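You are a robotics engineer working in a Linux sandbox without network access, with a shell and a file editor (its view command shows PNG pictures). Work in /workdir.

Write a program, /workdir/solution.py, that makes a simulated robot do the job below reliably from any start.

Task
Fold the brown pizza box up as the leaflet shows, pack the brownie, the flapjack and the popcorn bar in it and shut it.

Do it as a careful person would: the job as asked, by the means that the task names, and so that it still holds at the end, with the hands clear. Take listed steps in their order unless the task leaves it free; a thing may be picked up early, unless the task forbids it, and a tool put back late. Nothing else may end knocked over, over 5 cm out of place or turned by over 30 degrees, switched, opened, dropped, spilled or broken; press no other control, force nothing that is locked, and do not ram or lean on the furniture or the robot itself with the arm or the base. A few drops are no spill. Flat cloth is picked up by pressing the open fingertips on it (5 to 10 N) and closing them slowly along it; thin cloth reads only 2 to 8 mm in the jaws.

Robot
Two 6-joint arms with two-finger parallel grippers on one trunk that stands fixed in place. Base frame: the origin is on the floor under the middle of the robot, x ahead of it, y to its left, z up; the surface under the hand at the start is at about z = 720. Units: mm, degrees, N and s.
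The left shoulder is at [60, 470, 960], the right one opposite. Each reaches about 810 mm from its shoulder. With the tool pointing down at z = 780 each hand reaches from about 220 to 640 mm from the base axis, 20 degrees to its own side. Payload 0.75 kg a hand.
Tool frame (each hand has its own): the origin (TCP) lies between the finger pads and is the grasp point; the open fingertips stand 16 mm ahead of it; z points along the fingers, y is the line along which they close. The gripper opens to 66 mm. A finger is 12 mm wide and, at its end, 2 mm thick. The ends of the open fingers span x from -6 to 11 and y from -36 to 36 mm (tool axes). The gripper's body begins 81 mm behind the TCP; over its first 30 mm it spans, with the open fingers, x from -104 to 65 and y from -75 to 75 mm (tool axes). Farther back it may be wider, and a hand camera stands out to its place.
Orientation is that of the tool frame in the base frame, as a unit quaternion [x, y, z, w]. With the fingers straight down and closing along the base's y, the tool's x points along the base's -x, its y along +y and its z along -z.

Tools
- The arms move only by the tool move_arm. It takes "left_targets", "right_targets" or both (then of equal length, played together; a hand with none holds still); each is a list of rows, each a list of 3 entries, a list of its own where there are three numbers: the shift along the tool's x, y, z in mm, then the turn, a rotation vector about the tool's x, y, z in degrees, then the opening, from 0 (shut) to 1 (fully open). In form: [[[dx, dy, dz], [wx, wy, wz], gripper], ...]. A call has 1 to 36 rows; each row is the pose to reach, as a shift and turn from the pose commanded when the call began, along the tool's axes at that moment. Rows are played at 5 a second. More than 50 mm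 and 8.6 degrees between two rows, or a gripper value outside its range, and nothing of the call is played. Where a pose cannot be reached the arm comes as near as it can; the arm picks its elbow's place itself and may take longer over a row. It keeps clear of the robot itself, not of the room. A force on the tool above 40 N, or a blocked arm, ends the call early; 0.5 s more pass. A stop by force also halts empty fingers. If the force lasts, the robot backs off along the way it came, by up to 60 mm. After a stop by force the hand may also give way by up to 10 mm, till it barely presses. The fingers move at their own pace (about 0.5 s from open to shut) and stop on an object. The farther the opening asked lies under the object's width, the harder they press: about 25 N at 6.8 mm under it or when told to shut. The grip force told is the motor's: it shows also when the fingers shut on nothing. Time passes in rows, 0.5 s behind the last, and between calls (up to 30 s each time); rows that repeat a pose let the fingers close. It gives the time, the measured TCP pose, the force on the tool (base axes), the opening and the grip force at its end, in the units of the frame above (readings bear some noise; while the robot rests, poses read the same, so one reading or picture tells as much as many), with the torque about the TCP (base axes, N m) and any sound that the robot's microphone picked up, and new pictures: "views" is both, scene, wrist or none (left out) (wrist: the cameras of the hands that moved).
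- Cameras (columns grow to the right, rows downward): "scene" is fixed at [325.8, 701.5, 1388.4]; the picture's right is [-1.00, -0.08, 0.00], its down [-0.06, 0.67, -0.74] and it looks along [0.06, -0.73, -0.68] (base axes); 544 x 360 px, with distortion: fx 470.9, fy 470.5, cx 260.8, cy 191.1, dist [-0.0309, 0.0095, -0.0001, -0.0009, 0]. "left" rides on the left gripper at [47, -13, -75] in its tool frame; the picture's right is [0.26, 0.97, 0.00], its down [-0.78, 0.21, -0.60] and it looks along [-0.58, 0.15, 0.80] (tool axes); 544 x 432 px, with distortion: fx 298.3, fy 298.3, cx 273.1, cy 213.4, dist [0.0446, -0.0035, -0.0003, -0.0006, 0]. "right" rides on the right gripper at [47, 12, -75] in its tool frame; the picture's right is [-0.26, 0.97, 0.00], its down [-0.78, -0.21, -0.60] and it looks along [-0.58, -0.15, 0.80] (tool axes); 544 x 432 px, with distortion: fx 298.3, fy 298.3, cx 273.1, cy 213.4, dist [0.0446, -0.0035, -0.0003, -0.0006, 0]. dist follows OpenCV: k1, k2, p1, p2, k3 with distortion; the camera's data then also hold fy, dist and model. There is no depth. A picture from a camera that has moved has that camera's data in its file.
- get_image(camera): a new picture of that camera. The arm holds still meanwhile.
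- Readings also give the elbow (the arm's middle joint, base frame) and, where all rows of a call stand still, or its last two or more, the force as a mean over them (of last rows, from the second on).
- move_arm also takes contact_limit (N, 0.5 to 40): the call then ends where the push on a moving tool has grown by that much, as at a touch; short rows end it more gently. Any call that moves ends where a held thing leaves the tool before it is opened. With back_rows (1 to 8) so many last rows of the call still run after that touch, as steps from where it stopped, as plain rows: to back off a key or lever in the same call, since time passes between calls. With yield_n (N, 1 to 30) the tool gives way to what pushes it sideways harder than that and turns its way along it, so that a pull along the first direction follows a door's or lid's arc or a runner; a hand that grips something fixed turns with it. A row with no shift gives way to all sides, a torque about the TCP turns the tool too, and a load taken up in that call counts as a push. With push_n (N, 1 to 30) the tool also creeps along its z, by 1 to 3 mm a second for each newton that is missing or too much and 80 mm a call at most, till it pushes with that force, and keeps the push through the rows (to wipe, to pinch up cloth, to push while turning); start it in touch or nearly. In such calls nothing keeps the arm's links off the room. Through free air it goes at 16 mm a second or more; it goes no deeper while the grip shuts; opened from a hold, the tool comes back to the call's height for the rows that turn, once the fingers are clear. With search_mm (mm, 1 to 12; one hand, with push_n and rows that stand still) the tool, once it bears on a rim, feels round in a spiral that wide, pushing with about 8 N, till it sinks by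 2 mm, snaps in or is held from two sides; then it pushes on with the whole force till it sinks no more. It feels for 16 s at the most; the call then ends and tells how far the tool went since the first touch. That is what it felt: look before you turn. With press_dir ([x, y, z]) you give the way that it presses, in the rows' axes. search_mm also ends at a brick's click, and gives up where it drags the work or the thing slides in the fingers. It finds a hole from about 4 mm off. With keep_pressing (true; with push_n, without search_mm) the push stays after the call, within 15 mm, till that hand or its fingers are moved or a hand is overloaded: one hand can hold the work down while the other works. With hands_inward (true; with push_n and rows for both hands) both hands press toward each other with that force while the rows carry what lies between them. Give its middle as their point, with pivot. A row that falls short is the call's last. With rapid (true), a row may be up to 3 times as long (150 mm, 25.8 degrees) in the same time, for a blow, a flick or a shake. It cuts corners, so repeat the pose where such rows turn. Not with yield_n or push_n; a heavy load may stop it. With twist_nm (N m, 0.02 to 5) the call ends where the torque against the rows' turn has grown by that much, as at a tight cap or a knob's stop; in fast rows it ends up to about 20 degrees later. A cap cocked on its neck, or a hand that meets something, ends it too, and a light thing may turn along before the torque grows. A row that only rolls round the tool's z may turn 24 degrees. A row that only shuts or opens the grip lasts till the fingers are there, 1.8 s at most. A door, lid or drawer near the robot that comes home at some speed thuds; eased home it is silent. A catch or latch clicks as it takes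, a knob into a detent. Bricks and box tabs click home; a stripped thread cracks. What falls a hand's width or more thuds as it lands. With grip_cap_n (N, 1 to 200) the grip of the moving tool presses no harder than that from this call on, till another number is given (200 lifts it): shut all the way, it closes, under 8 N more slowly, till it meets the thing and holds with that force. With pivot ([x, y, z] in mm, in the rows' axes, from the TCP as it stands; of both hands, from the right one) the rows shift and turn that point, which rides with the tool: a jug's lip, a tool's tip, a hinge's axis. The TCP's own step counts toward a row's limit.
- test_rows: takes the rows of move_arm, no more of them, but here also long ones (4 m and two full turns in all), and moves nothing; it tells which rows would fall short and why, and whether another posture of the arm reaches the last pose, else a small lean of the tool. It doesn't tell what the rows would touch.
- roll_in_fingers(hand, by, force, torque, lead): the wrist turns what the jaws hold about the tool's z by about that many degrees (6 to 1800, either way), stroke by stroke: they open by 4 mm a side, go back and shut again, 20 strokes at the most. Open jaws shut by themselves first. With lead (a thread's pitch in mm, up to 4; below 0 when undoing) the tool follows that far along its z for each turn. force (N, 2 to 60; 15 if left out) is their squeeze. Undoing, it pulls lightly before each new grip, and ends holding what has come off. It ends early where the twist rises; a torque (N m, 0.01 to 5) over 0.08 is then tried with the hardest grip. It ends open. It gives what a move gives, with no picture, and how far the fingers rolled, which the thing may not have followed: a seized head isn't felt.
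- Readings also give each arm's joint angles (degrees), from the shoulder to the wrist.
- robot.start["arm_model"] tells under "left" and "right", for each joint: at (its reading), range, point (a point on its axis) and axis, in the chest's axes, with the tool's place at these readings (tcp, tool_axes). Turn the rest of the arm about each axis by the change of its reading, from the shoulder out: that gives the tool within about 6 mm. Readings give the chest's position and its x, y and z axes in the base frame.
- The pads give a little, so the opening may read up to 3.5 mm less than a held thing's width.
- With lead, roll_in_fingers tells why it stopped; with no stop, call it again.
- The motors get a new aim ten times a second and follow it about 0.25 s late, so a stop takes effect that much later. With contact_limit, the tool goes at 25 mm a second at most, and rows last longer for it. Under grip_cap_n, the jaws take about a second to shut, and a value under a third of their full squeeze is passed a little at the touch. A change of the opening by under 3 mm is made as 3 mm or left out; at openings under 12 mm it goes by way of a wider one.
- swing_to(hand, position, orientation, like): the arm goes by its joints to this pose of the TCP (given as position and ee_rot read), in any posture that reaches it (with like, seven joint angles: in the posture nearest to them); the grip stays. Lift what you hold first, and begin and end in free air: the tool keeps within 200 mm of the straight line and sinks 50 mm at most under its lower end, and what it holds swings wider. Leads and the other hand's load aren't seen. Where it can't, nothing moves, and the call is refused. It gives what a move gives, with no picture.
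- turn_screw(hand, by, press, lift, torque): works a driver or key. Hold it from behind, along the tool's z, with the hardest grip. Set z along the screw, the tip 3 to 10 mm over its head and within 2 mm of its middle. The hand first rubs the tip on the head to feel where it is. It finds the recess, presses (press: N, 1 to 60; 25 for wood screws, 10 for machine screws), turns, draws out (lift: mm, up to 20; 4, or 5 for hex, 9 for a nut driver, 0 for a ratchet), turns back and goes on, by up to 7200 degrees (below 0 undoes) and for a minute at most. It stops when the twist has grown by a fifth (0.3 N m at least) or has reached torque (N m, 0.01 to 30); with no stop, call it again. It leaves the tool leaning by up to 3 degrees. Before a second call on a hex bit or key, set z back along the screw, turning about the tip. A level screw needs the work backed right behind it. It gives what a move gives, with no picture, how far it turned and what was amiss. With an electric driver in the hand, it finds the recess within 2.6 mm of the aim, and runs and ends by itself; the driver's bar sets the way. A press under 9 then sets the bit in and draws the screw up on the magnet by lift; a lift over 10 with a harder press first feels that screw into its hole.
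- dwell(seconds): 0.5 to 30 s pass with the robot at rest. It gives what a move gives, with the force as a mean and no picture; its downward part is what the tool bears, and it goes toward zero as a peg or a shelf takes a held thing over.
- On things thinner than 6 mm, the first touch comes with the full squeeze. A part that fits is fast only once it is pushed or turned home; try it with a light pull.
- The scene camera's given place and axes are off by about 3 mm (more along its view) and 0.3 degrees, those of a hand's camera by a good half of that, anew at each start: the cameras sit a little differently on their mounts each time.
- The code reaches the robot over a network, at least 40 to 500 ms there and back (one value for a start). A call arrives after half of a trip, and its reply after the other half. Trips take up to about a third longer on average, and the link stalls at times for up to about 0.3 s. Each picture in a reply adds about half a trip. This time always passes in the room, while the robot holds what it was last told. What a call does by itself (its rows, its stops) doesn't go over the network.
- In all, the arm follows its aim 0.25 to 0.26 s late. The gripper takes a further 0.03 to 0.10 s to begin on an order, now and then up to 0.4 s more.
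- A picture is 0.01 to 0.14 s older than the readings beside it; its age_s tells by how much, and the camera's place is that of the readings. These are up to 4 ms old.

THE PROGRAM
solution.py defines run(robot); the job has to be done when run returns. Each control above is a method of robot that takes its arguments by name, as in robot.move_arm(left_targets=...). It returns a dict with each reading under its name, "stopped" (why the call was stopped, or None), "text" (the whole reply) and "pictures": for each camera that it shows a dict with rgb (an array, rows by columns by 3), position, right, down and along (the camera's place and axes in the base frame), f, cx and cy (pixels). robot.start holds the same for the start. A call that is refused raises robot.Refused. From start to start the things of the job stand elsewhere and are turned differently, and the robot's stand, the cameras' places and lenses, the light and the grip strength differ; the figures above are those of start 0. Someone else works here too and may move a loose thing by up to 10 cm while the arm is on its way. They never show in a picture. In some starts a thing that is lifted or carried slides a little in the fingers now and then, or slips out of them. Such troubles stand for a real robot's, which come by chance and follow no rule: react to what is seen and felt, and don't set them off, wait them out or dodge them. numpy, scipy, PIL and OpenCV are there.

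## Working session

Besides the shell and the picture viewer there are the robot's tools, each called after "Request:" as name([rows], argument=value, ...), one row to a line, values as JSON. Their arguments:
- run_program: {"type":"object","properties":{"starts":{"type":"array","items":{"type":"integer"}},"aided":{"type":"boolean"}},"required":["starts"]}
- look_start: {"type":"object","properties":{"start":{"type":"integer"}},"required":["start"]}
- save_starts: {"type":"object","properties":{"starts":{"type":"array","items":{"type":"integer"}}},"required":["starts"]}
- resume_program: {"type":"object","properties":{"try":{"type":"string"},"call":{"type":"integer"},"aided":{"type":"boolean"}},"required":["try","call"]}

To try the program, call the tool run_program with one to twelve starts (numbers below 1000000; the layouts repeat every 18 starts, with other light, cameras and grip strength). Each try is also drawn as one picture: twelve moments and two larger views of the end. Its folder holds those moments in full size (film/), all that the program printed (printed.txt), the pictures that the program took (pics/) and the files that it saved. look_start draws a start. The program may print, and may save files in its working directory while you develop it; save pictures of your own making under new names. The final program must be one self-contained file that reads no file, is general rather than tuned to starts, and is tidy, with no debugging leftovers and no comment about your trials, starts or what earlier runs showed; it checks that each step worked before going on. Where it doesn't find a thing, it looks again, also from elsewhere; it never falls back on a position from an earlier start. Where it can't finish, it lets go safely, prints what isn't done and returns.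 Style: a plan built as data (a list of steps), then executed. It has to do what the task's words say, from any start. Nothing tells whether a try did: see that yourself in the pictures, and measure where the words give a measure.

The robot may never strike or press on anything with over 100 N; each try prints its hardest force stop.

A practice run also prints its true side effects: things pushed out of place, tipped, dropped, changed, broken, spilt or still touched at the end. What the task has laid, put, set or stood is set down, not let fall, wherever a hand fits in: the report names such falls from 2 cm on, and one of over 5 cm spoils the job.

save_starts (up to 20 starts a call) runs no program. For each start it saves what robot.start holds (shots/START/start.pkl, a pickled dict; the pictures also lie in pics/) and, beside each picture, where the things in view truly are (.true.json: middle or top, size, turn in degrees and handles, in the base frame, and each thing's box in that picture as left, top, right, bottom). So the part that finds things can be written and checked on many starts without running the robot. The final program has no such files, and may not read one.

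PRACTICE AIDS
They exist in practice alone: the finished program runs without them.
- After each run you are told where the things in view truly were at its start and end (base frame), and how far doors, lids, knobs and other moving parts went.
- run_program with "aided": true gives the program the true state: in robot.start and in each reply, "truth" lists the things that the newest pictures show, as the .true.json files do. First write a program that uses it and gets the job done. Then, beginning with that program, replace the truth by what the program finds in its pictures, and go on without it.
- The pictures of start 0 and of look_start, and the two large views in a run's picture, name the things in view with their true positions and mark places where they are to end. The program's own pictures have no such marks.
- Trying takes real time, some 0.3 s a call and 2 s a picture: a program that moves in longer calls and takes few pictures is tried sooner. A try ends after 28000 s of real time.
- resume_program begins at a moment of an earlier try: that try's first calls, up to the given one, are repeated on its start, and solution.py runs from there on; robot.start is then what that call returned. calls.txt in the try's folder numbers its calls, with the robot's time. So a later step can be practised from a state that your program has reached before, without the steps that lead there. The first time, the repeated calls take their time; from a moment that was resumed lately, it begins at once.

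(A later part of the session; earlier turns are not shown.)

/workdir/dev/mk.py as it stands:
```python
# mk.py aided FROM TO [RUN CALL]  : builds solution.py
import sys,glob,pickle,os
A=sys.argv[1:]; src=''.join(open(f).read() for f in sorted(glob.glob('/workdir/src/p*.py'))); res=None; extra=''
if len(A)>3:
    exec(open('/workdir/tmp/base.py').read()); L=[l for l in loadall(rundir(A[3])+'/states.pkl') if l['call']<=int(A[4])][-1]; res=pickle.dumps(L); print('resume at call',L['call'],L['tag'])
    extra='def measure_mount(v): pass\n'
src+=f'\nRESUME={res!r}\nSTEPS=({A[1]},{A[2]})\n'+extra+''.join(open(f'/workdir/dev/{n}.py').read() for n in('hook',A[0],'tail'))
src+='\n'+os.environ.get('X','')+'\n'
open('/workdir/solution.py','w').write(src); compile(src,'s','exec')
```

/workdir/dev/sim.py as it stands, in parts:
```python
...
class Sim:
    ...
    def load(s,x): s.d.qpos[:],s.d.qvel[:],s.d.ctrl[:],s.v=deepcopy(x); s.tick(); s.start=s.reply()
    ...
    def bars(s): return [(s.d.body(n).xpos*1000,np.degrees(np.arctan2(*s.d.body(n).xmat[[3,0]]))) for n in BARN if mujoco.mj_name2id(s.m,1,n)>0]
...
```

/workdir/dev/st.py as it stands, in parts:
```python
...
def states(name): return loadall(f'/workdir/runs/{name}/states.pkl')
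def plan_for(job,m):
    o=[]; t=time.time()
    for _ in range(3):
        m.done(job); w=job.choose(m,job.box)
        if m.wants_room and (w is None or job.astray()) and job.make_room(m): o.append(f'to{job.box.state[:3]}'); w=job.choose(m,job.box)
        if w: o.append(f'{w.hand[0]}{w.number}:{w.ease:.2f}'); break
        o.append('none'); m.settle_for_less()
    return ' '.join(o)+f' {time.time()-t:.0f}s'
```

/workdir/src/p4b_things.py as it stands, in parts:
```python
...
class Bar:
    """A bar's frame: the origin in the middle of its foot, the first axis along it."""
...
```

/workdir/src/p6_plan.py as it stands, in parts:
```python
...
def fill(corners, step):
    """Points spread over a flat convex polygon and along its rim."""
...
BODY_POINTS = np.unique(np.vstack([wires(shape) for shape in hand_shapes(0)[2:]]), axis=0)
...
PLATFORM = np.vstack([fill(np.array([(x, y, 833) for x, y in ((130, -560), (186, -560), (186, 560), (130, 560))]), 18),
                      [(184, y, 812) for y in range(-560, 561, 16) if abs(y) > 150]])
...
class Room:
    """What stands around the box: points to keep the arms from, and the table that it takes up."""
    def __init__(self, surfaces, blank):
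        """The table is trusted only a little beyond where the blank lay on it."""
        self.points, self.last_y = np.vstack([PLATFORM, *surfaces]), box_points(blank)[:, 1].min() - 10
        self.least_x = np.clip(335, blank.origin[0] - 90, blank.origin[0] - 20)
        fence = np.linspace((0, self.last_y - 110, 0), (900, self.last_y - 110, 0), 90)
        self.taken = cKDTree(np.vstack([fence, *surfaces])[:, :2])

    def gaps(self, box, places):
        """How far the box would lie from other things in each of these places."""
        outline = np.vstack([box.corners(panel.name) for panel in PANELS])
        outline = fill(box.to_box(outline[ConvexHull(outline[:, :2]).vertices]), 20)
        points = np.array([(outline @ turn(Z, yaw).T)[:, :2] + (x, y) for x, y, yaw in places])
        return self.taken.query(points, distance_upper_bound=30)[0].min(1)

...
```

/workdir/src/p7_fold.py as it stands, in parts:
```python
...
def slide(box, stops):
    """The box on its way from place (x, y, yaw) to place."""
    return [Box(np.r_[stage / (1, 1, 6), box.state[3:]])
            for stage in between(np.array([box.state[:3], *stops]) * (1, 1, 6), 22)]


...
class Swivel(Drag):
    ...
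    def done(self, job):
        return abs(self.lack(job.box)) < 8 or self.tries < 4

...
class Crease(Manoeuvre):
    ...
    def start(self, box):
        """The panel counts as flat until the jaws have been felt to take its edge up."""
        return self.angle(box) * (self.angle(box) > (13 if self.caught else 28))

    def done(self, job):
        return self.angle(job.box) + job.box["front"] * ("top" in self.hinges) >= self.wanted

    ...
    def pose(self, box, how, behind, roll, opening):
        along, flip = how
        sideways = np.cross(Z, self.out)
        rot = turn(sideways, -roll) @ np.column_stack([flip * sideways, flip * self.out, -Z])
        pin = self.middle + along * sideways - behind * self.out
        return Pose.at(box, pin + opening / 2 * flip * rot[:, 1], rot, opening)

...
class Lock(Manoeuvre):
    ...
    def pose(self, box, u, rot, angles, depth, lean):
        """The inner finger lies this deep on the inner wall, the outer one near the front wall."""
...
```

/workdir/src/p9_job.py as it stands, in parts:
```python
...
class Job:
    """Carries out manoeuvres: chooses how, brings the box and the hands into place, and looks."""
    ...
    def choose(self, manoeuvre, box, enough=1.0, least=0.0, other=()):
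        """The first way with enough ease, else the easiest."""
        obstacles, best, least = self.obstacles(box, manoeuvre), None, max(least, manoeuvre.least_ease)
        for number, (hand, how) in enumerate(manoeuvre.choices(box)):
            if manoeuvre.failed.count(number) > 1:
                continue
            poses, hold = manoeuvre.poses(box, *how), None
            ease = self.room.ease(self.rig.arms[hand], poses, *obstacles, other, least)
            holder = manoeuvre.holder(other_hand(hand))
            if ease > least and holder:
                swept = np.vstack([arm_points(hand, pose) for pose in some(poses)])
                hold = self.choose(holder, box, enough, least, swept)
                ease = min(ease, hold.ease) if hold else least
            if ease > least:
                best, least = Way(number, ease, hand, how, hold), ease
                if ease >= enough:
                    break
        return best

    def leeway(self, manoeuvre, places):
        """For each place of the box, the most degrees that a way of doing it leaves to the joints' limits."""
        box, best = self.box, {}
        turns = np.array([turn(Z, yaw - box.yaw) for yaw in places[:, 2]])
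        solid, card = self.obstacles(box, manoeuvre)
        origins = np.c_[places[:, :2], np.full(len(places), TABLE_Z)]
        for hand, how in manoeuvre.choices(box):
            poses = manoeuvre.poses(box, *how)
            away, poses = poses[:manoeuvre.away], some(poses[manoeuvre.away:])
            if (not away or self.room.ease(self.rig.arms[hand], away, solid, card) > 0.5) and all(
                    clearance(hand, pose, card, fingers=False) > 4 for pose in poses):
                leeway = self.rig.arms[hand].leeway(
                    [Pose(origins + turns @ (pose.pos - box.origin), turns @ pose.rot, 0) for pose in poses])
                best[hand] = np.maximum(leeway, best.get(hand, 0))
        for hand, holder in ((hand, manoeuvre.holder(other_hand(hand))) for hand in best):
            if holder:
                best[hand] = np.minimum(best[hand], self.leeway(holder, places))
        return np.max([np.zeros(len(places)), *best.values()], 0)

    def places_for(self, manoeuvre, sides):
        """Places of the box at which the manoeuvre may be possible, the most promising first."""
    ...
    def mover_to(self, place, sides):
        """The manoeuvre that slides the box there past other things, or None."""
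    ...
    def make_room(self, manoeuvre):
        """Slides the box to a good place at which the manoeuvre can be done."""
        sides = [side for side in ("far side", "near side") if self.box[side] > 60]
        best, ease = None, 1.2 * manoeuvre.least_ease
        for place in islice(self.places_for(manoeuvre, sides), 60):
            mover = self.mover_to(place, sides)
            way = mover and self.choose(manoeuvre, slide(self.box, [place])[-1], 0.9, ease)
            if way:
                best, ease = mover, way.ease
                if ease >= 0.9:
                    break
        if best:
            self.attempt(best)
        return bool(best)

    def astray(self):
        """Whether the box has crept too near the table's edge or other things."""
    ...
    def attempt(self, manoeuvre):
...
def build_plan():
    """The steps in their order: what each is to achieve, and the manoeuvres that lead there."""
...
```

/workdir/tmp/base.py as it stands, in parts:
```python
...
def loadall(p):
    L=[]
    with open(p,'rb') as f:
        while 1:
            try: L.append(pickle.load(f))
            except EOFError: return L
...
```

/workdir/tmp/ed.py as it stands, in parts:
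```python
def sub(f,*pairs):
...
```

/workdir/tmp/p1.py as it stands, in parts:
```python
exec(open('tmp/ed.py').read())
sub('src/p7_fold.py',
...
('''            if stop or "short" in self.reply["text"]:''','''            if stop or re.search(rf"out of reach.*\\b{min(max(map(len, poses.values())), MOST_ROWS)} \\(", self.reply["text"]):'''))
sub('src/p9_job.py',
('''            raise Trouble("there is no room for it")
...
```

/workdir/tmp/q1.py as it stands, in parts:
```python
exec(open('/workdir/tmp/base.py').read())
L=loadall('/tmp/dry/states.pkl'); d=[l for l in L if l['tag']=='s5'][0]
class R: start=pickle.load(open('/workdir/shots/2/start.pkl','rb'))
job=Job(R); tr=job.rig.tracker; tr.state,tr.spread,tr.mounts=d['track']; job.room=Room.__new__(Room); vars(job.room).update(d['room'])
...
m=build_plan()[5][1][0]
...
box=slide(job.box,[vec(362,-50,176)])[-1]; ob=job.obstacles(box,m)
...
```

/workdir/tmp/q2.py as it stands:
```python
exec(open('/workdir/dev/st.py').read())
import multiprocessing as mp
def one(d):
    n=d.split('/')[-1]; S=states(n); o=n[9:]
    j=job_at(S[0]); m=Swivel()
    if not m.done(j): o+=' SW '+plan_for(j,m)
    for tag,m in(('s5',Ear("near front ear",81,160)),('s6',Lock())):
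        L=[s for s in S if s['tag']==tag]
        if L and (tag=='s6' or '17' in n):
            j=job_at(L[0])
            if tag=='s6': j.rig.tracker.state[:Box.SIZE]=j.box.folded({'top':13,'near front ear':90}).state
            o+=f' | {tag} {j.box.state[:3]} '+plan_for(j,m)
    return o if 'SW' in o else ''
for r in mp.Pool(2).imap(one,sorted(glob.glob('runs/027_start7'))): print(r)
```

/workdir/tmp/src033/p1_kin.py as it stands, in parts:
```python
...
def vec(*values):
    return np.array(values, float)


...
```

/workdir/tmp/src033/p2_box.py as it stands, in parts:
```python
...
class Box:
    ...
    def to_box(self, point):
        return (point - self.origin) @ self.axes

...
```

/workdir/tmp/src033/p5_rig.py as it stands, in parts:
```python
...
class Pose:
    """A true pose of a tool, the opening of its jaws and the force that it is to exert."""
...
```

```bash
cd /workdir && cat >> tmp/q1.py <<'E'
print('----')
new=job.room.points; old=new[~((new[:,0]==184)&(new[:,2]==812))]
for name,pts in(('new',new),('old',old)):
    job.room.points=pts; print(name)
    for yaw in (164,176,188):
      for x in (350,362,374,386,398):
        row=[]
        for y in (-130,-90,-50,-10):
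            place=vec(x,y,yaw); w=job.choose(m,slide(job.box,[place])[-1],.9,0.05); row.append(f"{(w.ease if w else 0):.1f}/{job.room.gaps(job.box,[place])[0]:3.0f}")
        print(yaw,x,*row)
E
OMP_NUM_THREADS=1 python3 tmp/q1.py | sed -n '/----/,$p'; grep -h "STEP 5" -A4 runs/033*/out.txt | grep -o "Carry \[.*\]" 
```

```text
----
new
164 350 0.0/ 20 0.0/inf 0.0/inf 0.0/inf
164 362 0.0/ 21 0.0/ 30 0.0/inf 0.0/inf
164 374 0.0/ 13 0.0/ 18 0.0/ 24 0.0/ 30
164 386 0.7/  2 0.6/  7 0.8/ 12 0.8/ 18
164 398 1.0/  1 1.0/  1 1.0/  1 0.9/  6
176 350 0.0/ 21 0.0/inf 0.0/inf 0.0/inf
176 362 0.0/ 21 0.0/ 24 0.0/ 23 0.0/ 22
176 374 0.7/ 13 0.7/ 12 0.7/ 11 0.8/ 10
176 386 1.0/  1 1.0/  2 1.4/  3 1.4/  5
176 398 1.3/  1 1.2/  3 0.9/  4 0.9/  3
188 350 0.0/ 19 0.0/ 17 0.0/ 10 0.0/  3
188 362 0.0/ 14 0.0/  7 0.0/  4 0.0/  5
188 374 0.0/  4 0.6/  4 0.5/  4 0.5/  1
188 386 1.1/  5 1.0/  5 0.9/  3 1.0/  2
188 398 1.0/  3 1.0/  5 1.0/  2 1.0/  2
old
164 350 0.0/ 20 0.0/inf 0.0/inf 0.0/inf
164 362 0.0/ 21 0.0/ 30 0.0/inf 0.0/inf
164 374 0.0/ 13 0.0/ 18 0.0/ 24 0.0/ 30
164 386 0.7/  2 0.6/  7 0.8/ 12 0.8/ 18
164 398 1.0/  1 1.0/  1 1.0/  1 0.9/  6
176 350 0.0/ 21 0.0/inf 0.0/inf 0.0/inf
176 362 0.0/ 21 0.0/ 24 0.0/ 23 0.0/ 22
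176 374 0.7/ 13 0.7/ 12 0.7/ 11 0.8/ 10
176 386 1.0/  1 1.0/  2 1.4/  3 1.4/  5
176 398 1.3/  1 1.2/  3 0.9/  4 0.9/  3
188 350 0.0/ 19 0.0/ 17 0.0/ 10 0.0/  3
188 362 0.0/ 14 0.0/  7 0.0/  4 0.0/  5
188 374 0.0/  4 0.6/  4 0.5/  4 0.5/  1
188 386 1.1/  5 1.0/  5 0.9/  3 1.0/  2
188 398 1.0/  3 1.0/  5 1.0/  2 1.0/  2
Carry [367. -49. 183.]
Carry [ 348. -128.  194.]
Carry [ 385. -148.  170.]
Carry [ 377. -169.  178.]
Carry [ 376. -170.  177.]
Carry [371. -33. 183.]
Carry [ 351. -146.  187.]
Carry [ 386. -131.  170.]
Carry [ 396. -148.  181.]
Carry [402. -14. 201.]
```

```bash
cd /workdir && sed -n '1,/^m=build/p' tmp/q1.py > tmp/q2.py && cat >> tmp/q2.py <<'E'
sides=['far side','near side']; t=time.time()
for i,place in enumerate(islice(job.places_for(m,sides),100)):
    w=job.choose(m,slide(job.box,[place])[-1],.9,0.0)
    if w: print(i,place,bool(job.mover_to(place,sides)),w and w.ease)
print(time.time()-t, job.room.gaps(job.box,[vec(374.2,-50,176)]))
m.least_ease=.01
for i,place in enumerate(islice(job.places_for(m,sides),100)):
    w=job.choose(m,slide(job.box,[place])[-1],.9,0.0)
    if w: print(i,place,bool(job.mover_to(place,sides)),w and w.ease)
E
OMP_NUM_THREADS=1 python3 tmp/q2.py; cat src/p4b_things.py | sed -n 1,60p; python3 - <<'E'
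import json,glob
for s in range(18):
    T=json.load(open(glob.glob(f'/workdir/shots/{s}/pics/*scene.true.json')[0])) if glob.glob(f'/workdir/shots/{s}/pics/*scene.true.json') else None
    if T is None: print(glob.glob(f'/workdir/shots/{s}/*')); break
    T=T if isinstance(T,list) else T.get('things',T)
    print(s,[(t['name'][:8],t.get('centre'),t.get('yaw')) for t in T if t['name']=='brown pizza box' or 'leaf' in t['name']])
E
```

```text
[ 361.92 -112.17  177.14   -0.      0.     -0.01    0.     -0.      0.06   88.21    0.09  103.62    0.16   90.74   98.72  102.34    0.08] ['bottom', 'front', 'top', 'inner', 'back', 'lid', 'flap', 'near side', 'near front ear', 'near back ear', 'near wing', 'far side', 'far front ear', 'far back ear', 'far wing'] 278.20198920475065 -397.2699949372699 {'brownie': array([450.35, 343.91,  69.  ]), 'flapjack': array([385., 369.,  69.]), 'popcorn bar': array([319.65, 394.09,  69.  ])}
84 [386.2  50.  164. ] True 0.8780491018206883
37.107321977615356 [10.85]
84 [386.2  50.  164. ] True 0.8780491018206883
# ------------------------------------------ the bars, the tray, the leaflet

BAR, BAR_FOOT = vec(118, 38, 24), 3.5
BAR_COLOURS = {"brownie": (4.1, 0.10, 0.0), "flapjack": (4.7, 0.21, 0.47), "popcorn bar": (5.0, 0.03, 0.22)}
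BAR_NAMES = tuple(BAR_COLOURS)


def rectangle(length, width, height):
    return block((-0.5, 0.5), (-0.5, 0.5), [1])[[0, 1, 3, 2]] * (length, width, height)


def rim(corners):
    return list(zip(corners, np.roll(corners, -1, 0)))


class Pattern:
    """How a thing on the table is known: by straight lines, and by what a view measures at some spots."""

    def __init__(self, lines, spots):
        knots = [np.linspace(a, b, int(np.sqrt(np.linalg.norm(b - a) / 7)) + 1) for a, b in lines]
        self.lines = np.array([pair for line in knots for pair in zip(line, line[1:])])
        self.spots, self.size = spots, np.linalg.norm(self.lines[..., :2], axis=-1).max()

    def scores(self, views, places, slack):
        signs = self.spots + [(partial(View.evidence, slack=slack), self.lines)] * (slack < 8)
        return sum(place_scores(partial(measure, view), points, places) for view in views for measure, points in signs)

    def find(self, views, middle, reach, swing):
        """Likely places within so many mm and degrees of `middle`, best first, each with its score."""
        step, found = max(reach / 22, 5), []
        places = places_around(middle, reach, swing, step, np.degrees(1.3 * step / self.size))
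        for place in best_apart(places, self.scores(views, places, step), (1, 1, np.radians(self.size)), 3 * step, 4):
            for fine in (step / 2.5, step / 6):
                angle = np.degrees(fine / self.size)
                places = places_around(place, 4 * fine, 3.5 * angle, fine, angle)
                scores = self.scores(views, places, fine)
                place = places[scores.argmax()]
            found.append((place, scores.max() / len(self.lines)))
        return sorted(found, key=lambda item: -item[1])

    def outline_support(self, view, place):
        """From 0 to 1: how surely the view shows all the lines of the thing in this place."""
        points = placed(np.linspace(self.lines[:, 0], self.lines[:, 1], 9, axis=1), place)
        pixels = view.project(np.stack([points, points], 1))
        shown = view.sample(view.clear, pixels[:, 0, ::4]).all(1)
        normals = stroke_normals(pixels)[:, None, None]
        peaks = np.max([view.peaks(pixels + off * normals, np.zeros(len(points), bool), 2) for off in (-2, 0, 2)], 0)
        return peaks[shown].sum() / max(shown.sum(), 0.8 * len(shown))


def on_leaflet(*points):
    """Points given across and up the leaflet's leaning page, in the frame of its stand."""
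    return np.array([(across, up * sin(30) - 92, up * cos(30) + 3) for across, up in points])


BAR_TOP = rectangle(*BAR) + BAR_FOOT * Z
BAR_SPOTS = block((-48, -16, 16, 48), (-9, 9), BAR_TOP[:1, 2])
ON_TRAY = dict(zip(BAR_NAMES, (-70 * Y, 0 * Y, 70 * Y)))
TRAY_RIM = rectangle(160, 220, 7)
TRAY = Pattern(rim(TRAY_RIM) + [line for shift in ON_TRAY.values() for line in rim(BAR_TOP + shift)],
0 [('brown pi', [369.0, -119.0, 721.0], -165.0)]
1 [('brown pi', [275.0, -86.0, 721.0], -162.0)]
2 [('brown pi', [298.0, -31.0, 721.0], 176.0)]
3 [('brown pi', [330.0, -104.0, 721.0], 158.0)]
4 [('brown pi', [356.0, -246.0, 721.0], -166.0)]
5 [('brown pi', [291.0, -183.0, 721.0], -160.0), ('leaflet', [620.0, -257.0, 853.0], -96.0)]
6 [('brown pi', [306.0, -83.0, 721.0], -153.0), ('leaflet', [609.0, -11.0, 853.0], -82.0)]
7 [('brown pi', [298.0, 31.0, 721.0], 148.0), ('leaflet', [596.0, -35.0, 853.0], -93.0)]
8 [('brown pi', [327.0, -141.0, 721.0], 154.0), ('leaflet', [632.0, -166.0, 853.0], -88.0)]
9 [('brown pi', [382.0, -154.0, 721.0], 170.0)]
10 [('brown pi', [418.0, -117.0, 721.0], 167.0)]
11 [('brown pi', [345.0, -84.0, 721.0], 170.0), ('leaflet', [704.0, -103.0, 853.0], -92.0)]
12 [('brown pi', [366.0, -72.0, 721.0], -162.0)]
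13 [('brown pi', [370.0, -101.0, 721.0], -179.0)]
14 [('brown pi', [326.0, -134.0, 721.0], -169.0)]
15 [('brown pi', [306.0, -102.0, 721.0], -173.0), ('leaflet', [649.0, -148.0, 853.0], -82.0)]
16 [('brown pi', [494.0, -207.0, 721.0], 172.0)]
17 [('brown pi', [374.0, -255.0, 721.0], -164.0), ('leaflet', [707.0, -334.0, 853.0], -86.0)]
```

```bash
cd /workdir && python3 - <<'E'
exec(open('tmp/ed.py').read())
sub('src/p6_plan.py',
("""        self.taken = cKDTree(np.vstack([fence, *surfaces])[:, :2])
""","""        self.taken, self.spared = cKDTree(np.vstack([fence, *surfaces])[:, :2]), 0

    def make_do(self):
        \"\"\"Where the table is cramped, the box may come nearer to other things.\"\"\"
        self.spared = min(self.spared + 5, 20)
"""),
("""        outline = fill(box.to_box(outline[ConvexHull(outline[:, :2]).vertices]), 20)
""","""        outline = box.to_box(outline[ConvexHull(outline[:, :2]).vertices])
        outline = fill(outline - self.spared * np.sign(outline), 20)
"""))
sub('src/p9_job.py',
("""                best[hand] = np.maximum(leeway, best.get(hand, 0))
""","""                body = np.vstack([pose.pos + BODY_POINTS @ pose.rot.T for pose in poses])
                body = body[abs(body[:, 2] - PLATFORM[0, 2]) < 10] - box.origin
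                clear = places[:, 0] + (turns[:, 0] @ body.T).min(1, initial=0) > PLATFORM[:, 0].max()
                best[hand] = np.maximum(leeway * clear, best.get(hand, 0))
"""))
E
cat tmp/ed.py; sed -n '1,/^m=build/p' tmp/q1.py > tmp/q2.py && cat >> tmp/q2.py <<'E'
sides=['far side','near side']; 
for job.room.spared in (0,5,10):
  t=time.time()
  for i,place in enumerate(islice(job.places_for(m,sides),20)):
    w=job.choose(m,slide(job.box,[place])[-1],.9,0.0)
    if w: print(i,place,bool(job.mover_to(place,sides)),w and w.ease)
  print(time.time()-t)
E
OMP_NUM_THREADS=1 python3 tmp/q2.py
```

```text
def sub(f,*pairs):
    s=open(f).read()
    for a,b in pairs:
        if isinstance(a,tuple):
            assert s.count(a[0])==1,(f,a[0],s.count(a[0]))
            i=s.index(a[0]); j=s.index(a[1],i) if a[1] else len(s); s=s[:i]+b+s[j:]
        else:
            assert s.count(a)==1,(f,a,s.count(a)); s=s.replace(a,b)
    open(f,'w').write(s)
[ 361.92 -112.17  177.14   -0.      0.     -0.01    0.     -0.      0.06   88.21    0.09  103.62    0.16   90.74   98.72  102.34    0.08] ['bottom', 'front', 'top', 'inner', 'back', 'lid', 'flap', 'near side', 'near front ear', 'near back ear', 'near wing', 'far side', 'far front ear', 'far back ear', 'far wing'] 278.20198920475065 -397.2699949372699 {'brownie': array([450.35, 343.91,  69.  ]), 'flapjack': array([385., 369.,  69.]), 'popcorn bar': array([319.65, 394.09,  69.  ])}
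6 [362.2 -70.  182. ] True 0.5150489368330085
15 [362.2 -90.  182. ] True 0.507323004926097
17 [386.2  50.  164. ] True 0.8780491018206883
21.204463243484497
4 [362.2 -70.  182. ] True 0.5150489368330085
9 [374.2 -50.  176. ] True 0.6922803056482668
11 [386.2 -10.  164. ] True 0.792595595840973
13 [362.2 -90.  182. ] True 0.507323004926097
16 [386.2  30.  164. ] True 0.8044178183052724
16.778517723083496
1 [362.2 -90.  182. ] True 0.507323004926097
3 [362.2 -50.  182. ] True 0.5227748687399199
9 [362.2 -70.  182. ] True 0.5150489368330085
10 [386.2 -10.  164. ] True 0.792595595840973
11 [386.2  30.  170. ] True 0.9202082301263885
14 [386.2 -50.  170. ] True 0.9589897456835639
17 [374.2 -10.  176. ] True 0.7557140395915756
18 [374.2 -90.  176. ] True 0.7216864400598354
15.407301902770996
```

```bash
cd /workdir && python3 - <<'E'
exec(open('tmp/ed.py').read())
sub('src/p9_job.py',
("> PLATFORM[:, 0].max()\n","> PLATFORM[:, 0].max() + 3\n"),
("None, max(least, manoeuvre.least_ease)","None, least or manoeuvre.least_ease"),
("""            self.attempt(best)
        return bool(best)""","""            self.attempt(best)
        else:
            self.room.make_do()
        return bool(best)"""))
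E
cat > tmp/q3.py <<'E'
# replays the planning of run 033's make_room calls with the new filter
exec(open('/workdir/tmp/base.py').read())
import multiprocessing as mp
def one(dn):
    out=[]; L=loadall(dn+'/states.pkl'); seen=set()
    class R: start=pickle.load(open('/workdir/shots/2/start.pkl','rb'))
    job=Job(R); tr=job.rig.tracker
    for d,nx in zip(L,L[2:]):
        if d['tag'] in seen: continue
        seen.add(d['tag']); i=int(d['tag'][1:])
        tr.state,tr.spread,tr.mounts=d['track']; job.room=Room.__new__(Room); vars(job.room).update(d['room']); job.room.spared=0
        job.room.points=np.vstack([job.room.points,PLATFORM])
        for h,a in job.rig.arms.items(): a.droop,a.sense,a.command,a.joints,a.most_force,p=d['arms'][h]; a.pose=Pose(**p)
        job.bars.update({k:Bar(*b,[]) for k,b in d['bars'].items()})
        m=next((m for m in build_plan()[i][1] if not m.done(job)),None)
        if m is None or job.choose(m,job.box): continue
        got=[]; job.attempt=got.append; t=time.time(); job.make_room(m)
        out.append(f"{i}:{got[0].stops[-1].round() if got else 'NONE'}"+(f"(was {nx['track'][0][:3].round()})" if not got or abs(got[0].stops[-1]-nx['track'][0][:3]).max()>9 else '')+(f' {time.time()-t:.0f}s' if time.time()-t>10 else ''))
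    return dn[-2:]+' '+' '.join(out).replace('.','').replace('  ',' ')
for r in mp.Pool(2).imap(one,sorted(glob.glob('/workdir/runs/033*'))): print(r,flush=True)
E
OMP_NUM_THREADS=1 timeout 570 python3 tmp/q3.py
```

```text
36 1:[383 -50 182](was [385 -69 181]) 6:[371 -50 182]
37 1:[ 380 -130 188](was [ 395 -129 194]) 8:[368 -50 182]
38 1:[378 10 170](was [380 -8 164]) 8:[378 -50 182]
40 1:[ 383 -170 182](was [ 397 -169 182]) 2:[ 359 -150 194] 3:[ 383 -150 170](was [ 396 -168 182]) 4:[ 371 -150 194] 5:[ 395 -170 182](was [ 385 -148 170]) 6:[ 359 -150 188] 8:[371 -70 182] 11:[359 -50 176]
41 1:[ 391 -150 176] 2:[ 319 -170 188] 3:[ 379 -170 176] 4:[ 319 -170 188] 5:[ 379 -170 176] 8:[379 -70 182]
42 1:[383 -70 188](was [ 386 -147 188]) 6:[371 -30 182] 8:[371 -50 182]
44 0:[ 303 -110 153] 1:[ 387 -110 176] 2:[ 351 -110 182] 3:[ 375 -110 182] 6:[ 351 -150 188] 7:[375 -30 176] 8:[375 -50 182]
45 2:[371 -70 182]
48 0:[335 -90 198] 1:[383 -50 182] 11:[383 -30 182]
49 1:[ 383 -130 170] 2:[ 347 -110 182] 3:[ 371 -110 176](was [ 385 -133 170]) 4:[ 359 -110 176] 5:[ 395 -110 170](was [ 386 -131 170]) 6:[ 335 -150 182] 8:[371 -50 182]
50 1:[ 405 -150 170](was [ 397 -149 182]) 2:[ 357 -110 194] 3:[ 393 -150 182] 4:[ 357 -110 194] 5:[ 369 -130 182](was [ 396 -148 181]) 6:[ 345 -130 194] 7:[369 -50 176] 8:[369 -50 182]
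52 2:[402 -70 194] 6:[402 -10 200] 7:[402 -50 176]
```

```bash
cd /workdir && X="LIMIT=100*60" python3 dev/mk.py aided 0 15 && cp -r src tmp/src034 && python3 -m pyflakes solution.py 2>/dev/null | head
```

```text
(no output)
```

Request:
run_program(starts=[55,56,57,58,59,60,61,64,65,69,70,71], aided=true)

```text
start 55: the program ran to its end; ended at 1753 s after 694 calls; force stops 1, the hardest at 40 N; side effects: popcorn bar broken; picture: runs/034_start55/film.png
truly, at the start (base frame, mm): brown pizza box middle [275.0, -86.0, 721.0], turned -162.0 degrees; brownie middle [420.0, 151.0, 736.0], turned -5.0 degrees; brown pizza box inside top [275.0, -88.0, 723.0], turned -162.0 degrees; flapjack middle [429.0, 220.0, 736.0], turned -9.0 degrees; popcorn bar middle [438.0, 290.0, 736.0], turned -6.0 degrees; small baking tray middle [429.0, 220.0, 723.0], turned -7.0 degrees; brown pizza box left side middle [380.0, -52.0, 721.0], turned to 0.0 degrees (shut 90.0, open 0.0); brown pizza box left back ear middle [416.0, -162.0, 721.0], turned to 0.0 degrees (shut 90.0, open 0.0); brown pizza box back wall middle [311.0, -197.0, 721.0], turned to -0.0 degrees (shut 90.0, open 0.0); brown pizza box left front ear middle [344.0, 60.0, 721.0], turned to -0.0 degrees (shut 90.0, open 0.0); brown pizza box front wall middle [238.0, 24.0, 721.0], turned to -0.0 degrees (shut 90.0, open 0.0); brown pizza box wall top middle [230.0, 51.0, 721.0], turned to -0.0 degrees (shut 90.0, open 0.0); brown pizza box inner wall middle [221.0, 77.0, 721.0], turned to 0.0 degrees (shut 90.0, open 0.0); brown pizza box right back ear middle [205.0, -231.0, 721.0], turned to 0.0 degrees (shut 90.0, open 0.0); brown pizza box left lid wing middle [443.0, -274.0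, 721.0], turned to 0.0 degrees (shut 90.0, open 0.0); brown pizza box lid middle [345.0, -302.0, 721.0], turned to 0.0 degrees (shut 90.0, open 0.0)
truly, at the end (base frame, mm): brown pizza box inside top [416.0, -25.0, 723.0], turned -180.0 degrees; brown pizza box wall top middle [415.0, 65.0, 771.0], turned to 87.9 degrees (shut 90.0, open 0.0); brown pizza box lid flap middle [415.0, 57.0, 753.0], turned to 87.7 degrees (shut 90.0, open 0.0); brown pizza box front wall middle [415.0, 68.0, 746.0], turned to 89.4 degrees (shut 90.0, open 0.0); brown pizza box inner wall middle [415.0, 61.0, 747.0], turned to 91.3 degrees (shut 90.0, open 0.0); brown pizza box lid middle [416.0, -31.0, 772.0], turned to 91.8 degrees (shut 90.0, open 0.0); brown pizza box left lid wing middle [497.0, -27.0, 753.0], turned to 92.7 degrees (shut 90.0, open 0.0); small baking tray middle [429.0, 221.0, 723.0], turned -7.0 degrees; brown pizza box right lid wing middle [334.0, -28.0, 753.0], turned to 90.9 degrees (shut 90.0, open 0.0); brown pizza box left side middle [502.0, -23.0, 746.0], turned to 91.5 degrees (shut 90.0, open 0.0); brown pizza box right side middle [330.0, -24.0, 746.0], turned to 90.0 degrees (shut 90.0, open 0.0); brown pizza box back wall middle [417.0, -116.0, 746.0], turned to 87.4 degrees (shut 90.0, open 0.0); leaflet middle [653.0, -162.0, 853.0], turned -78.0 degrees
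truly, parts that move: brown pizza box left side turns from 90 (shut) to 0 (open) degrees: 0 at the start, 0 to 159.8 on the way, 91.5 at the end; brown pizza box left back ear turns from 90 (shut) to 0 (open) degrees: 0 at the start, -75.2 to 168.6 on the way, 89.8 at the end; brown pizza box back wall turns from 90 (shut) to 0 (open) degrees: -0 at the start, -0.6 to 90.5 on the way, 87.4 at the end; brown pizza box left front ear turns from 90 (shut) to 0 (open) degrees: -0 at the start, -75.2 to 162.6 on the way, 89.6 at the end; brown pizza box front wall turns from 90 (shut) to 0 (open) degrees: -0 at the start, -1.6 to 90.5 on the way, 89.4 at the end; brown pizza box wall top turns from 90 (shut) to 0 (open) degrees: -0 at the start, -0 to 97.7 on the way, 87.9 at the end; brown pizza box inner wall turns from 90 (shut) to 0 (open) degrees: 0 at the start, -1.2 to 109.7 on the way, 91.3 at the end; brown pizza box right back ear turns from 90 (shut) to 0 (open) degrees: 0 at the start, -66.9 to 167.4 on the way, 89.7 at the end

start 56: the program ran to its end; ended at 1294 s after 481 calls; force stops 0; side effects: none; picture: runs/034_start56/film.png
truly, at the start (base frame, mm): brown pizza box middle [298.0, -31.0, 721.0], turned 176.0 degrees; brownie middle [450.0, 343.0, 736.0], turned 71.0 degrees; brown pizza box inside top [298.0, -33.0, 723.0], turned 176.0 degrees; flapjack middle [385.0, 369.0, 736.0], turned 67.0 degrees; popcorn bar middle [319.0, 394.0, 736.0], turned 70.0 degrees; brown pizza box front wall middle [306.0, 85.0, 721.0], turned to -0.0 degrees (shut 90.0, open 0.0); brown pizza box wall top middle [308.0, 113.0, 721.0], turned to -0.0 degrees (shut 90.0, open 0.0); brown pizza box inner wall middle [309.0, 140.0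, 721.0], turned to 0.0 degrees (shut 90.0, open 0.0); small baking tray middle [385.0, 369.0, 723.0], turned 69.0 degrees; brown pizza box right side middle [187.0, -24.0, 721.0], turned to 0.0 degrees (shut 90.0, open 0.0); brown pizza box left front ear middle [417.0, 79.0, 721.0], turned to -0.0 degrees (shut 90.0, open 0.0); brown pizza box left side middle [409.0, -39.0, 721.0], turned to 0.0 degrees (shut 90.0, open 0.0); brown pizza box back wall middle [291.0, -147.0, 721.0], turned to -0.0 degrees (shut 90.0, open 0.0); brown pizza box right back ear middle [180.0, -140.0, 721.0], turned to 0.0 degrees (shut 90.0, open 0.0); brown pizza box left back ear middle [401.0, -154.0, 721.0], turned to 0.0 degrees (shut 90.0, open 0.0); leaflet middle [622.0, 17.0, 853.0], turned -98.0 degrees
truly, at the end (base frame, mm): brown pizza box inside top [403.0, -22.0, 723.0], turned -179.0 degrees; brown pizza box wall top middle [401.0, 68.0, 771.0], turned to 87.2 degrees (shut 90.0, open 0.0); brown pizza box lid flap middle [401.0, 60.0, 750.0], turned to 87.2 degrees (shut 90.0, open 0.0); brown pizza box front wall middle [401.0, 71.0, 746.0], turned to 89.4 degrees (shut 90.0, open 0.0); brown pizza box inner wall middle [401.0, 64.0, 747.0], turned to 92.0 degrees (shut 90.0, open 0.0); brown pizza box lid middle [403.0, -28.0, 771.0], turned to 92.5 degrees (shut 90.0, open 0.0); brown pizza box left lid wing middle [484.0, -23.0, 751.0], turned to 93.2 degrees (shut 90.0, open 0.0); brown pizza box right lid wing middle [322.0, -26.0, 751.0], turned to 93.1 degrees (shut 90.0, open 0.0); brown pizza box left side middle [489.0, -19.0, 746.0], turned to 91.3 degrees (shut 90.0, open 0.0); brown pizza box right side middle [316.0, -22.0, 746.0], turned to 89.6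 degrees (shut 90.0, open 0.0); brown pizza box back wall middle [405.0, -113.0, 746.0], turned to 87.5 degrees (shut 90.0, open 0.0); leaflet middle [622.0, 17.0, 853.0], turned -98.0 degrees; small baking tray middle [385.0, 369.0, 723.0], turned 69.0 degrees
truly, parts that move: brown pizza box front wall turns from 90 (shut) to 0 (open) degrees: -0 at the start, -0.1 to 90.6 on the way, 89.4 at the end; brown pizza box wall top turns from 90 (shut) to 0 (open) degrees: -0 at the start, -0 to 98.4 on the way, 87.2 at the end; brown pizza box inner wall turns from 90 (shut) to 0 (open) degrees: 0 at the start, -1.2 to 109.2 on the way, 92 at the end; brown pizza box right side turns from 90 (shut) to 0 (open) degrees: 0 at the start, 0 to 147.5 on the way, 89.6 at the end; brown pizza box left front ear turns from 90 (shut) to 0 (open) degrees: -0 at the start, -26.2 to 165.8 on the way, 89.6 at the end; brown pizza box left side turns from 90 (shut) to 0 (open) degrees: 0 at the start, 0 to 145.6 on the way, 91.3 at the end; brown pizza box back wall turns from 90 (shut) to 0 (open) degrees: -0 at the start, -0.4 to 90.6 on the way, 87.5 at the end; brown pizza box right back ear turns from 90 (shut) to 0 (open) degrees: 0 at the start, -31.1 to 172 on the way, 90.3 at the end

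start 57: the program ran to its end; ended at 1391 s after 583 calls; force stops 0; side effects: none; picture: runs/034_start57/film.png
truly, at the start (base frame, mm): brown pizza box middle [330.0, -104.0, 721.0], turned 158.0 degrees; brownie middle [428.0, 330.0, 736.0], turned -155.0 degrees; brown pizza box inside top [330.0, -106.0, 723.0], turned 158.0 degrees; flapjack middle [456.0, 265.0, 736.0], turned -159.0 degrees; popcorn bar middle [484.0, 201.0, 736.0], turned -156.0 degrees; brown pizza box left side middle [433.0, -146.0, 721.0], turned to -0.0 degrees (shut 90.0, open 0.0); brown pizza box front wall middle [374.0, 3.0, 721.0], turned to -0.0 degrees (shut 90.0, open 0.0); brown pizza box back wall middle [287.0, -212.0, 721.0], turned to -0.0 degrees (shut 90.0, open 0.0); brown pizza box right side middle [227.0, -63.0, 721.0], turned to -0.0 degrees (shut 90.0, open 0.0); brown pizza box wall top middle [384.0, 29.0, 721.0], turned to -0.0 degrees (shut 90.0, open 0.0); brown pizza box left front ear middle [477.0, -37.0, 721.0], turned to -0.0 degrees (shut 90.0, open 0.0); brown pizza box left back ear middle [390.0, -253.0, 721.0], turned to 0.0 degrees (shut 90.0, open 0.0); small baking tray middle [456.0, 265.0, 723.0], turned -157.0 degrees; brown pizza box inner wall middle [395.0, 55.0, 721.0], turned to -0.0 degrees (shut 90.0, open 0.0); brown pizza box lid middle [245.0, -315.0, 721.0], turned to -0.0 degrees (shut 90.0, open 0.0); brown pizza box left lid wing middle [338.0, -356.0, 721.0], turned to 0.0 degrees (shut 90.0, open 0.0)
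truly, at the end (base frame, mm): brown pizza box inside top [416.0, -26.0, 723.0], turned 178.0 degrees; brown pizza box wall top middle [419.0, 64.0, 771.0], turned to 87.6 degrees (shut 90.0, open 0.0); brown pizza box lid flap middle [419.0, 56.0, 751.0], turned to 87.1 degrees (shut 90.0, open 0.0); brown pizza box front wall middle [419.0, 67.0, 746.0], turned to 89.4 degrees (shut 90.0, open 0.0); brown pizza box inner wall middle [419.0, 60.0, 747.0], turned to 91.5 degrees (shut 90.0, open 0.0); brown pizza box lid middle [416.0, -32.0, 771.0], turned to 92.5 degrees (shut 90.0, open 0.0); brown pizza box left lid wing middle [496.0, -31.0, 752.0], turned to 96.3 degrees (shut 90.0, open 0.0); brown pizza box right lid wing middle [335.0, -26.0, 751.0], turned to 91.5 degrees (shut 90.0, open 0.0); brown pizza box left side middle [502.0, -28.0, 746.0], turned to 91.3 degrees (shut 90.0, open 0.0); brown pizza box right side middle [329.0, -22.0, 746.0], turned to 89.6 degrees (shut 90.0, open 0.0); brown pizza box back wall middle [413.0, -117.0, 746.0], turned to 87.4 degrees (shut 90.0, open 0.0); small baking tray middle [456.0, 265.0, 723.0], turned -157.0 degrees; leaflet middle [697.0, -142.0, 853.0], turned -91.0 degrees
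truly, parts that move: brown pizza box left side turns from 90 (shut) to 0 (open) degrees: -0 at the start, -0 to 147.8 on the way, 91.3 at the end; brown pizza box front wall turns from 90 (shut) to 0 (open) degrees: -0 at the start, -1 to 90.5 on the way, 89.4 at the end; brown pizza box back wall turns from 90 (shut) to 0 (open) degrees: -0 at the start, -0.6 to 90.6 on the way, 87.4 at the end; brown pizza box right side turns from 90 (shut) to 0 (open) degrees: -0 at the start, -0 to 147.5 on the way, 89.6 at the end; brown pizza box wall top turns from 90 (shut) to 0 (open) degrees: -0 at the start, -0.1 to 97 on the way, 87.6 at the end; brown pizza box left front ear turns from 90 (shut) to 0 (open) degrees: -0 at the start, -32.4 to 163.8 on the way, 89.6 at the end; brown pizza box left back ear turns from 90 (shut) to 0 (open) degrees: 0 at the start, -32.4 to 172 on the way, 92.6 at the end; brown pizza box inner wall turns from 90 (shut) to 0 (open) degrees: -0 at the start, -1 to 107.4 on the way, 91.5 at the end

start 58: the program ran to its end; ended at 1378 s after 575 calls; force stops 1, the hardest at 40 N; side effects: none; picture: runs/034_start58/film.png
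truly, at the start (base frame, mm): brown pizza box middle [356.0, -246.0, 721.0], turned -166.0 degrees; brownie middle [484.0, 246.0, 736.0], turned 162.0 degrees; brown pizza box inside top [357.0, -247.0, 723.0], turned -166.0 degrees; flapjack middle [460.0, 180.0, 736.0], turned 158.0 degrees; popcorn bar middle [436.0, 114.0, 736.0], turned 161.0 degrees; brown pizza box front wall middle [329.0, -133.0, 721.0], turned to -0.0 degrees (shut 90.0, open 0.0); brown pizza box wall top middle [322.0, -106.0, 721.0], turned to -0.0 degrees (shut 90.0, open 0.0); brown pizza box inner wall middle [315.0, -79.0, 721.0], turned to 0.0 degrees (shut 90.0, open 0.0); brown pizza box left front ear middle [436.0, -105.0, 721.0], turned to -0.0 degrees (shut 90.0, open 0.0); small baking tray middle [460.0, 180.0, 723.0], turned 160.0 degrees; brown pizza box right side middle [249.0, -272.0, 721.0], turned to 0.0 degrees (shut 90.0, open 0.0); brown pizza box left side middle [464.0, -219.0, 721.0], turned to 0.0 degrees (shut 90.0, open 0.0); brown pizza box back wall middle [384.0, -358.0, 721.0], turned to -0.0 degrees (shut 90.0, open 0.0); brown pizza box right back ear middle [277.0, -385.0, 721.0], turned to 0.0 degrees (shut 90.0, open 0.0); brown pizza box left back ear middle [492.0, -331.0, 721.0], turned to 0.0 degrees (shut 90.0, open 0.0); leaflet middle [668.0, -218.0, 853.0], turned -80.0 degrees
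truly, at the end (base frame, mm): brown pizza box inside top [384.0, -69.0, 723.0], turned -178.0 degrees; brown pizza box wall top middle [380.0, 22.0, 771.0], turned to 87.8 degrees (shut 90.0, open 0.0); brown pizza box lid flap middle [380.0, 13.0, 750.0], turned to 87.2 degrees (shut 90.0, open 0.0); brown pizza box front wall middle [380.0, 25.0, 746.0], turned to 89.4 degrees (shut 90.0, open 0.0); brown pizza box inner wall middle [380.0, 18.0, 747.0], turned to 91.4 degrees (shut 90.0, open 0.0); brown pizza box lid middle [384.0, -74.0, 770.0], turned to 92.5 degrees (shut 90.0, open 0.0); brown pizza box left lid wing middle [464.0, -68.0, 751.0], turned to 96.5 degrees (shut 90.0, open 0.0); brown pizza box right lid wing middle [303.0, -74.0, 751.0], turned to 93.5 degrees (shut 90.0, open 0.0); brown pizza box left side middle [469.0, -64.0, 746.0], turned to 91.5 degrees (shut 90.0, open 0.0); brown pizza box right side middle [297.0, -70.0, 746.0], turned to 89.9 degrees (shut 90.0, open 0.0); small baking tray middle [460.0, 180.0, 723.0], turned 160.0 degrees; brown pizza box back wall middle [387.0, -159.0, 746.0], turned to 87.5 degrees (shut 90.0, open 0.0); leaflet middle [668.0, -218.0, 853.0], turned -80.0 degrees
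truly, parts that move: brown pizza box front wall turns from 90 (shut) to 0 (open) degrees: -0 at the start, -0.2 to 90.5 on the way, 89.4 at the end; brown pizza box wall top turns from 90 (shut) to 0 (open) degrees: -0 at the start, -0 to 98.3 on the way, 87.8 at the end; brown pizza box inner wall turns from 90 (shut) to 0 (open) degrees: 0 at the start, -1.3 to 107.4 on the way, 91.4 at the end; brown pizza box left front ear turns from 90 (shut) to 0 (open) degrees: -0 at the start, -27.9 to 157.4 on the way, 89.6 at the end; brown pizza box right side turns from 90 (shut) to 0 (open) degrees: 0 at the start, 0 to 150.9 on the way, 89.9 at the end; brown pizza box left side turns from 90 (shut) to 0 (open) degrees: 0 at the start, 0 to 146.8 on the way, 91.5 at the end; brown pizza box back wall turns from 90 (shut) to 0 (open) degrees: -0 at the start, -0.6 to 90.6 on the way, 87.5 at the end; brown pizza box right back ear turns from 90 (shut) to 0 (open) degrees: 0 at the start, -45 to 172 on the way, 90.3 at the end

start 59: the program ran to its end; ended at 1573 s after 572 calls; force stops 2, the hardest at 43 N; side effects: none; picture: runs/034_start59/film.png
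truly, at the start (base frame, mm): brown pizza box middle [291.0, -183.0, 721.0], turned -160.0 degrees; brownie middle [431.0, 243.0, 736.0], turned 135.0 degrees; brown pizza box inside top [292.0, -184.0, 723.0], turned -160.0 degrees; flapjack middle [380.0, 195.0, 736.0], turned 131.0 degrees; popcorn bar middle [329.0, 147.0, 736.0], turned 134.0 degrees; small baking tray middle [380.0, 195.0, 723.0], turned 133.0 degrees; brown pizza box left side middle [395.0, -145.0, 721.0], turned to 0.0 degrees (shut 90.0, open 0.0); brown pizza box left front ear middle [355.0, -34.0, 721.0], turned to -0.0 degrees (shut 90.0, open 0.0); brown pizza box front wall middle [251.0, -74.0, 721.0], turned to -0.0 degrees (shut 90.0, open 0.0); brown pizza box wall top middle [241.0, -48.0, 721.0], turned to -0.0 degrees (shut 90.0, open 0.0); brown pizza box back wall middle [331.0, -292.0, 721.0], turned to -0.0 degrees (shut 90.0, open 0.0); brown pizza box inner wall middle [232.0, -22.0, 721.0], turned to 0.0 degrees (shut 90.0, open 0.0); brown pizza box left back ear middle [435.0, -253.0, 721.0], turned to 0.0 degrees (shut 90.0, open 0.0); brown pizza box right back ear middle [227.0, -330.0, 721.0], turned to 0.0 degrees (shut 90.0, open 0.0); leaflet middle [620.0, -258.0, 853.0], turned -96.0 degrees; brown pizza box lid middle [369.0, -396.0, 721.0], turned to 0.0 degrees (shut 90.0, open 0.0)
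truly, at the end (base frame, mm): brown pizza box inside top [387.0, -55.0, 723.0], turned 180.0 degrees; brown pizza box wall top middle [387.0, 35.0, 771.0], turned to 88.5 degrees (shut 90.0, open 0.0); brown pizza box lid flap middle [387.0, 27.0, 752.0], turned to 87.6 degrees (shut 90.0, open 0.0); brown pizza box front wall middle [387.0, 38.0, 746.0], turned to 89.4 degrees (shut 90.0, open 0.0); brown pizza box inner wall middle [387.0, 31.0, 747.0], turned to 90.7 degrees (shut 90.0, open 0.0); brown pizza box lid middle [387.0, -61.0, 771.0], turned to 92.0 degrees (shut 90.0, open 0.0); brown pizza box right lid wing middle [306.0, -57.0, 752.0], turned to 93.9 degrees (shut 90.0, open 0.0); small baking tray middle [380.0, 195.0, 723.0], turned 133.0 degrees; brown pizza box left lid wing middle [468.0, -58.0, 752.0], turned to 92.5 degrees (shut 90.0, open 0.0); brown pizza box right side middle [300.0, -54.0, 746.0], turned to 89.6 degrees (shut 90.0, open 0.0); brown pizza box left side middle [473.0, -54.0, 746.0], turned to 91.5 degrees (shut 90.0, open 0.0); brown pizza box back wall middle [387.0, -146.0, 746.0], turned to 87.4 degrees (shut 90.0, open 0.0); leaflet middle [620.0, -258.0, 853.0], turned -96.0 degrees
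truly, parts that move: brown pizza box left side turns from 90 (shut) to 0 (open) degrees: 0 at the start, 0 to 159.7 on the way, 91.5 at the end; brown pizza box left front ear turns from 90 (shut) to 0 (open) degrees: -0 at the start, -74.7 to 163.1 on the way, 89.6 at the end; brown pizza box front wall turns from 90 (shut) to 0 (open) degrees: -0 at the start, -0.2 to 90.6 on the way, 89.4 at the end; brown pizza box wall top turns from 90 (shut) to 0 (open) degrees: -0 at the start, -0 to 98.6 on the way, 88.5 at the end; brown pizza box back wall turns from 90 (shut) to 0 (open) degrees: -0 at the start, -0.4 to 90.6 on the way, 87.4 at the end; brown pizza box inner wall turns from 90 (shut) to 0 (open) degrees: 0 at the start, -1.2 to 109.2 on the way, 90.7 at the end; brown pizza box left back ear turns from 90 (shut) to 0 (open) degrees: 0 at the start, -74.6 to 172 on the way, 90.9 at the end; brown pizza box right back ear turns from 90 (shut) to 0 (open) degrees: 0 at the start, -28.2 to 168.5 on the way, 90.1 at the end

start 60: the program ran to its end; ended at 1433 s after 560 calls; force stops 0; side effects: none; picture: runs/034_start60/film.png
truly, at the start (base frame, mm): brown pizza box middle [306.0, -83.0, 721.0], turned -153.0 degrees; brownie middle [392.0, 375.0, 736.0], turned 109.0 degrees; brown pizza box inside top [307.0, -85.0, 723.0], turned -153.0 degrees; flapjack middle [325.0, 355.0, 736.0], turned 105.0 degrees; popcorn bar middle [258.0, 335.0, 736.0], turned 108.0 degrees; brown pizza box left front ear middle [351.0, 72.0, 721.0], turned to -0.0 degrees (shut 90.0, open 0.0); brown pizza box left side middle [405.0, -32.0, 721.0], turned to 0.0 degrees (shut 90.0, open 0.0); brown pizza box front wall middle [253.0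, 20.0, 721.0], turned to -0.0 degrees (shut 90.0, open 0.0); brown pizza box wall top middle [240.0, 45.0, 721.0], turned to -0.0 degrees (shut 90.0, open 0.0); brown pizza box inner wall middle [228.0, 69.0, 721.0], turned to 0.0 degrees (shut 90.0, open 0.0); leaflet middle [609.0, -11.0, 853.0], turned -82.0 degrees; brown pizza box left back ear middle [458.0, -135.0, 721.0], turned to 0.0 degrees (shut 90.0, open 0.0); brown pizza box back wall middle [359.0, -187.0, 721.0], turned to -0.0 degrees (shut 90.0, open 0.0); brown pizza box right side middle [207.0, -134.0, 721.0], turned to 0.0 degrees (shut 90.0, open 0.0); small baking tray middle [325.0, 355.0, 723.0], turned 107.0 degrees; brown pizza box right back ear middle [261.0, -237.0, 721.0], turned to 0.0 degrees (shut 90.0, open 0.0)
truly, at the end (base frame, mm): brown pizza box inside top [391.0, -36.0, 723.0], turned -178.0 degrees; brown pizza box wall top middle [389.0, 54.0, 771.0], turned to 86.2 degrees (shut 90.0, open 0.0); brown pizza box lid flap middle [389.0, 46.0, 752.0], turned to 87.4 degrees (shut 90.0, open 0.0); brown pizza box front wall middle [388.0, 58.0, 746.0], turned to 89.4 degrees (shut 90.0, open 0.0); brown pizza box inner wall middle [389.0, 51.0, 747.0], turned to 93.0 degrees (shut 90.0, open 0.0); brown pizza box lid middle [392.0, -41.0, 771.0], turned to 92.2 degrees (shut 90.0, open 0.0); brown pizza box left lid wing middle [471.0, -35.0, 752.0], turned to 96.5 degrees (shut 90.0, open 0.0); brown pizza box right lid wing middle [311.0, -40.0, 752.0], turned to 92.8 degrees (shut 90.0, open 0.0); brown pizza box left side middle [477.0, -31.0, 746.0], turned to 91.5 degrees (shut 90.0, open 0.0); brown pizza box right side middle [305.0, -37.0, 746.0], turned to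 89.6 degrees (shut 90.0, open 0.0); brown pizza box back wall middle [394.0, -127.0, 746.0], turned to 87.4 degrees (shut 90.0, open 0.0); leaflet middle [613.0, -9.0, 853.0], turned -81.0 degrees; small baking tray middle [325.0, 355.0, 723.0], turned 107.0 degrees
truly, parts that move: brown pizza box left front ear turns from 90 (shut) to 0 (open) degrees: -0 at the start, -74.1 to 158.4 on the way, 89.6 at the end; brown pizza box left side turns from 90 (shut) to 0 (open) degrees: 0 at the start, 0 to 159.5 on the way, 91.5 at the end; brown pizza box front wall turns from 90 (shut) to 0 (open) degrees: -0 at the start, -1 to 90.5 on the way, 89.4 at the end; brown pizza box wall top turns from 90 (shut) to 0 (open) degrees: -0 at the start, -0 to 98.2 on the way, 86.2 at the end; brown pizza box inner wall turns from 90 (shut) to 0 (open) degrees: 0 at the start, -0.1 to 108.1 on the way, 93 at the end; brown pizza box left back ear turns from 90 (shut) to 0 (open) degrees: 0 at the start, -74.1 to 172 on the way, 92.7 at the end; brown pizza box back wall turns from 90 (shut) to 0 (open) degrees: -0 at the start, -0.2 to 90.6 on the way, 87.4 at the end; brown pizza box right side turns from 90 (shut) to 0 (open) degrees: 0 at the start, 0 to 146.5 on the way, 89.6 at the end

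start 61: the program ran to its end; ended at 313 s after 177 calls; force stops 0; side effects: none; picture: runs/034_start61/film.png
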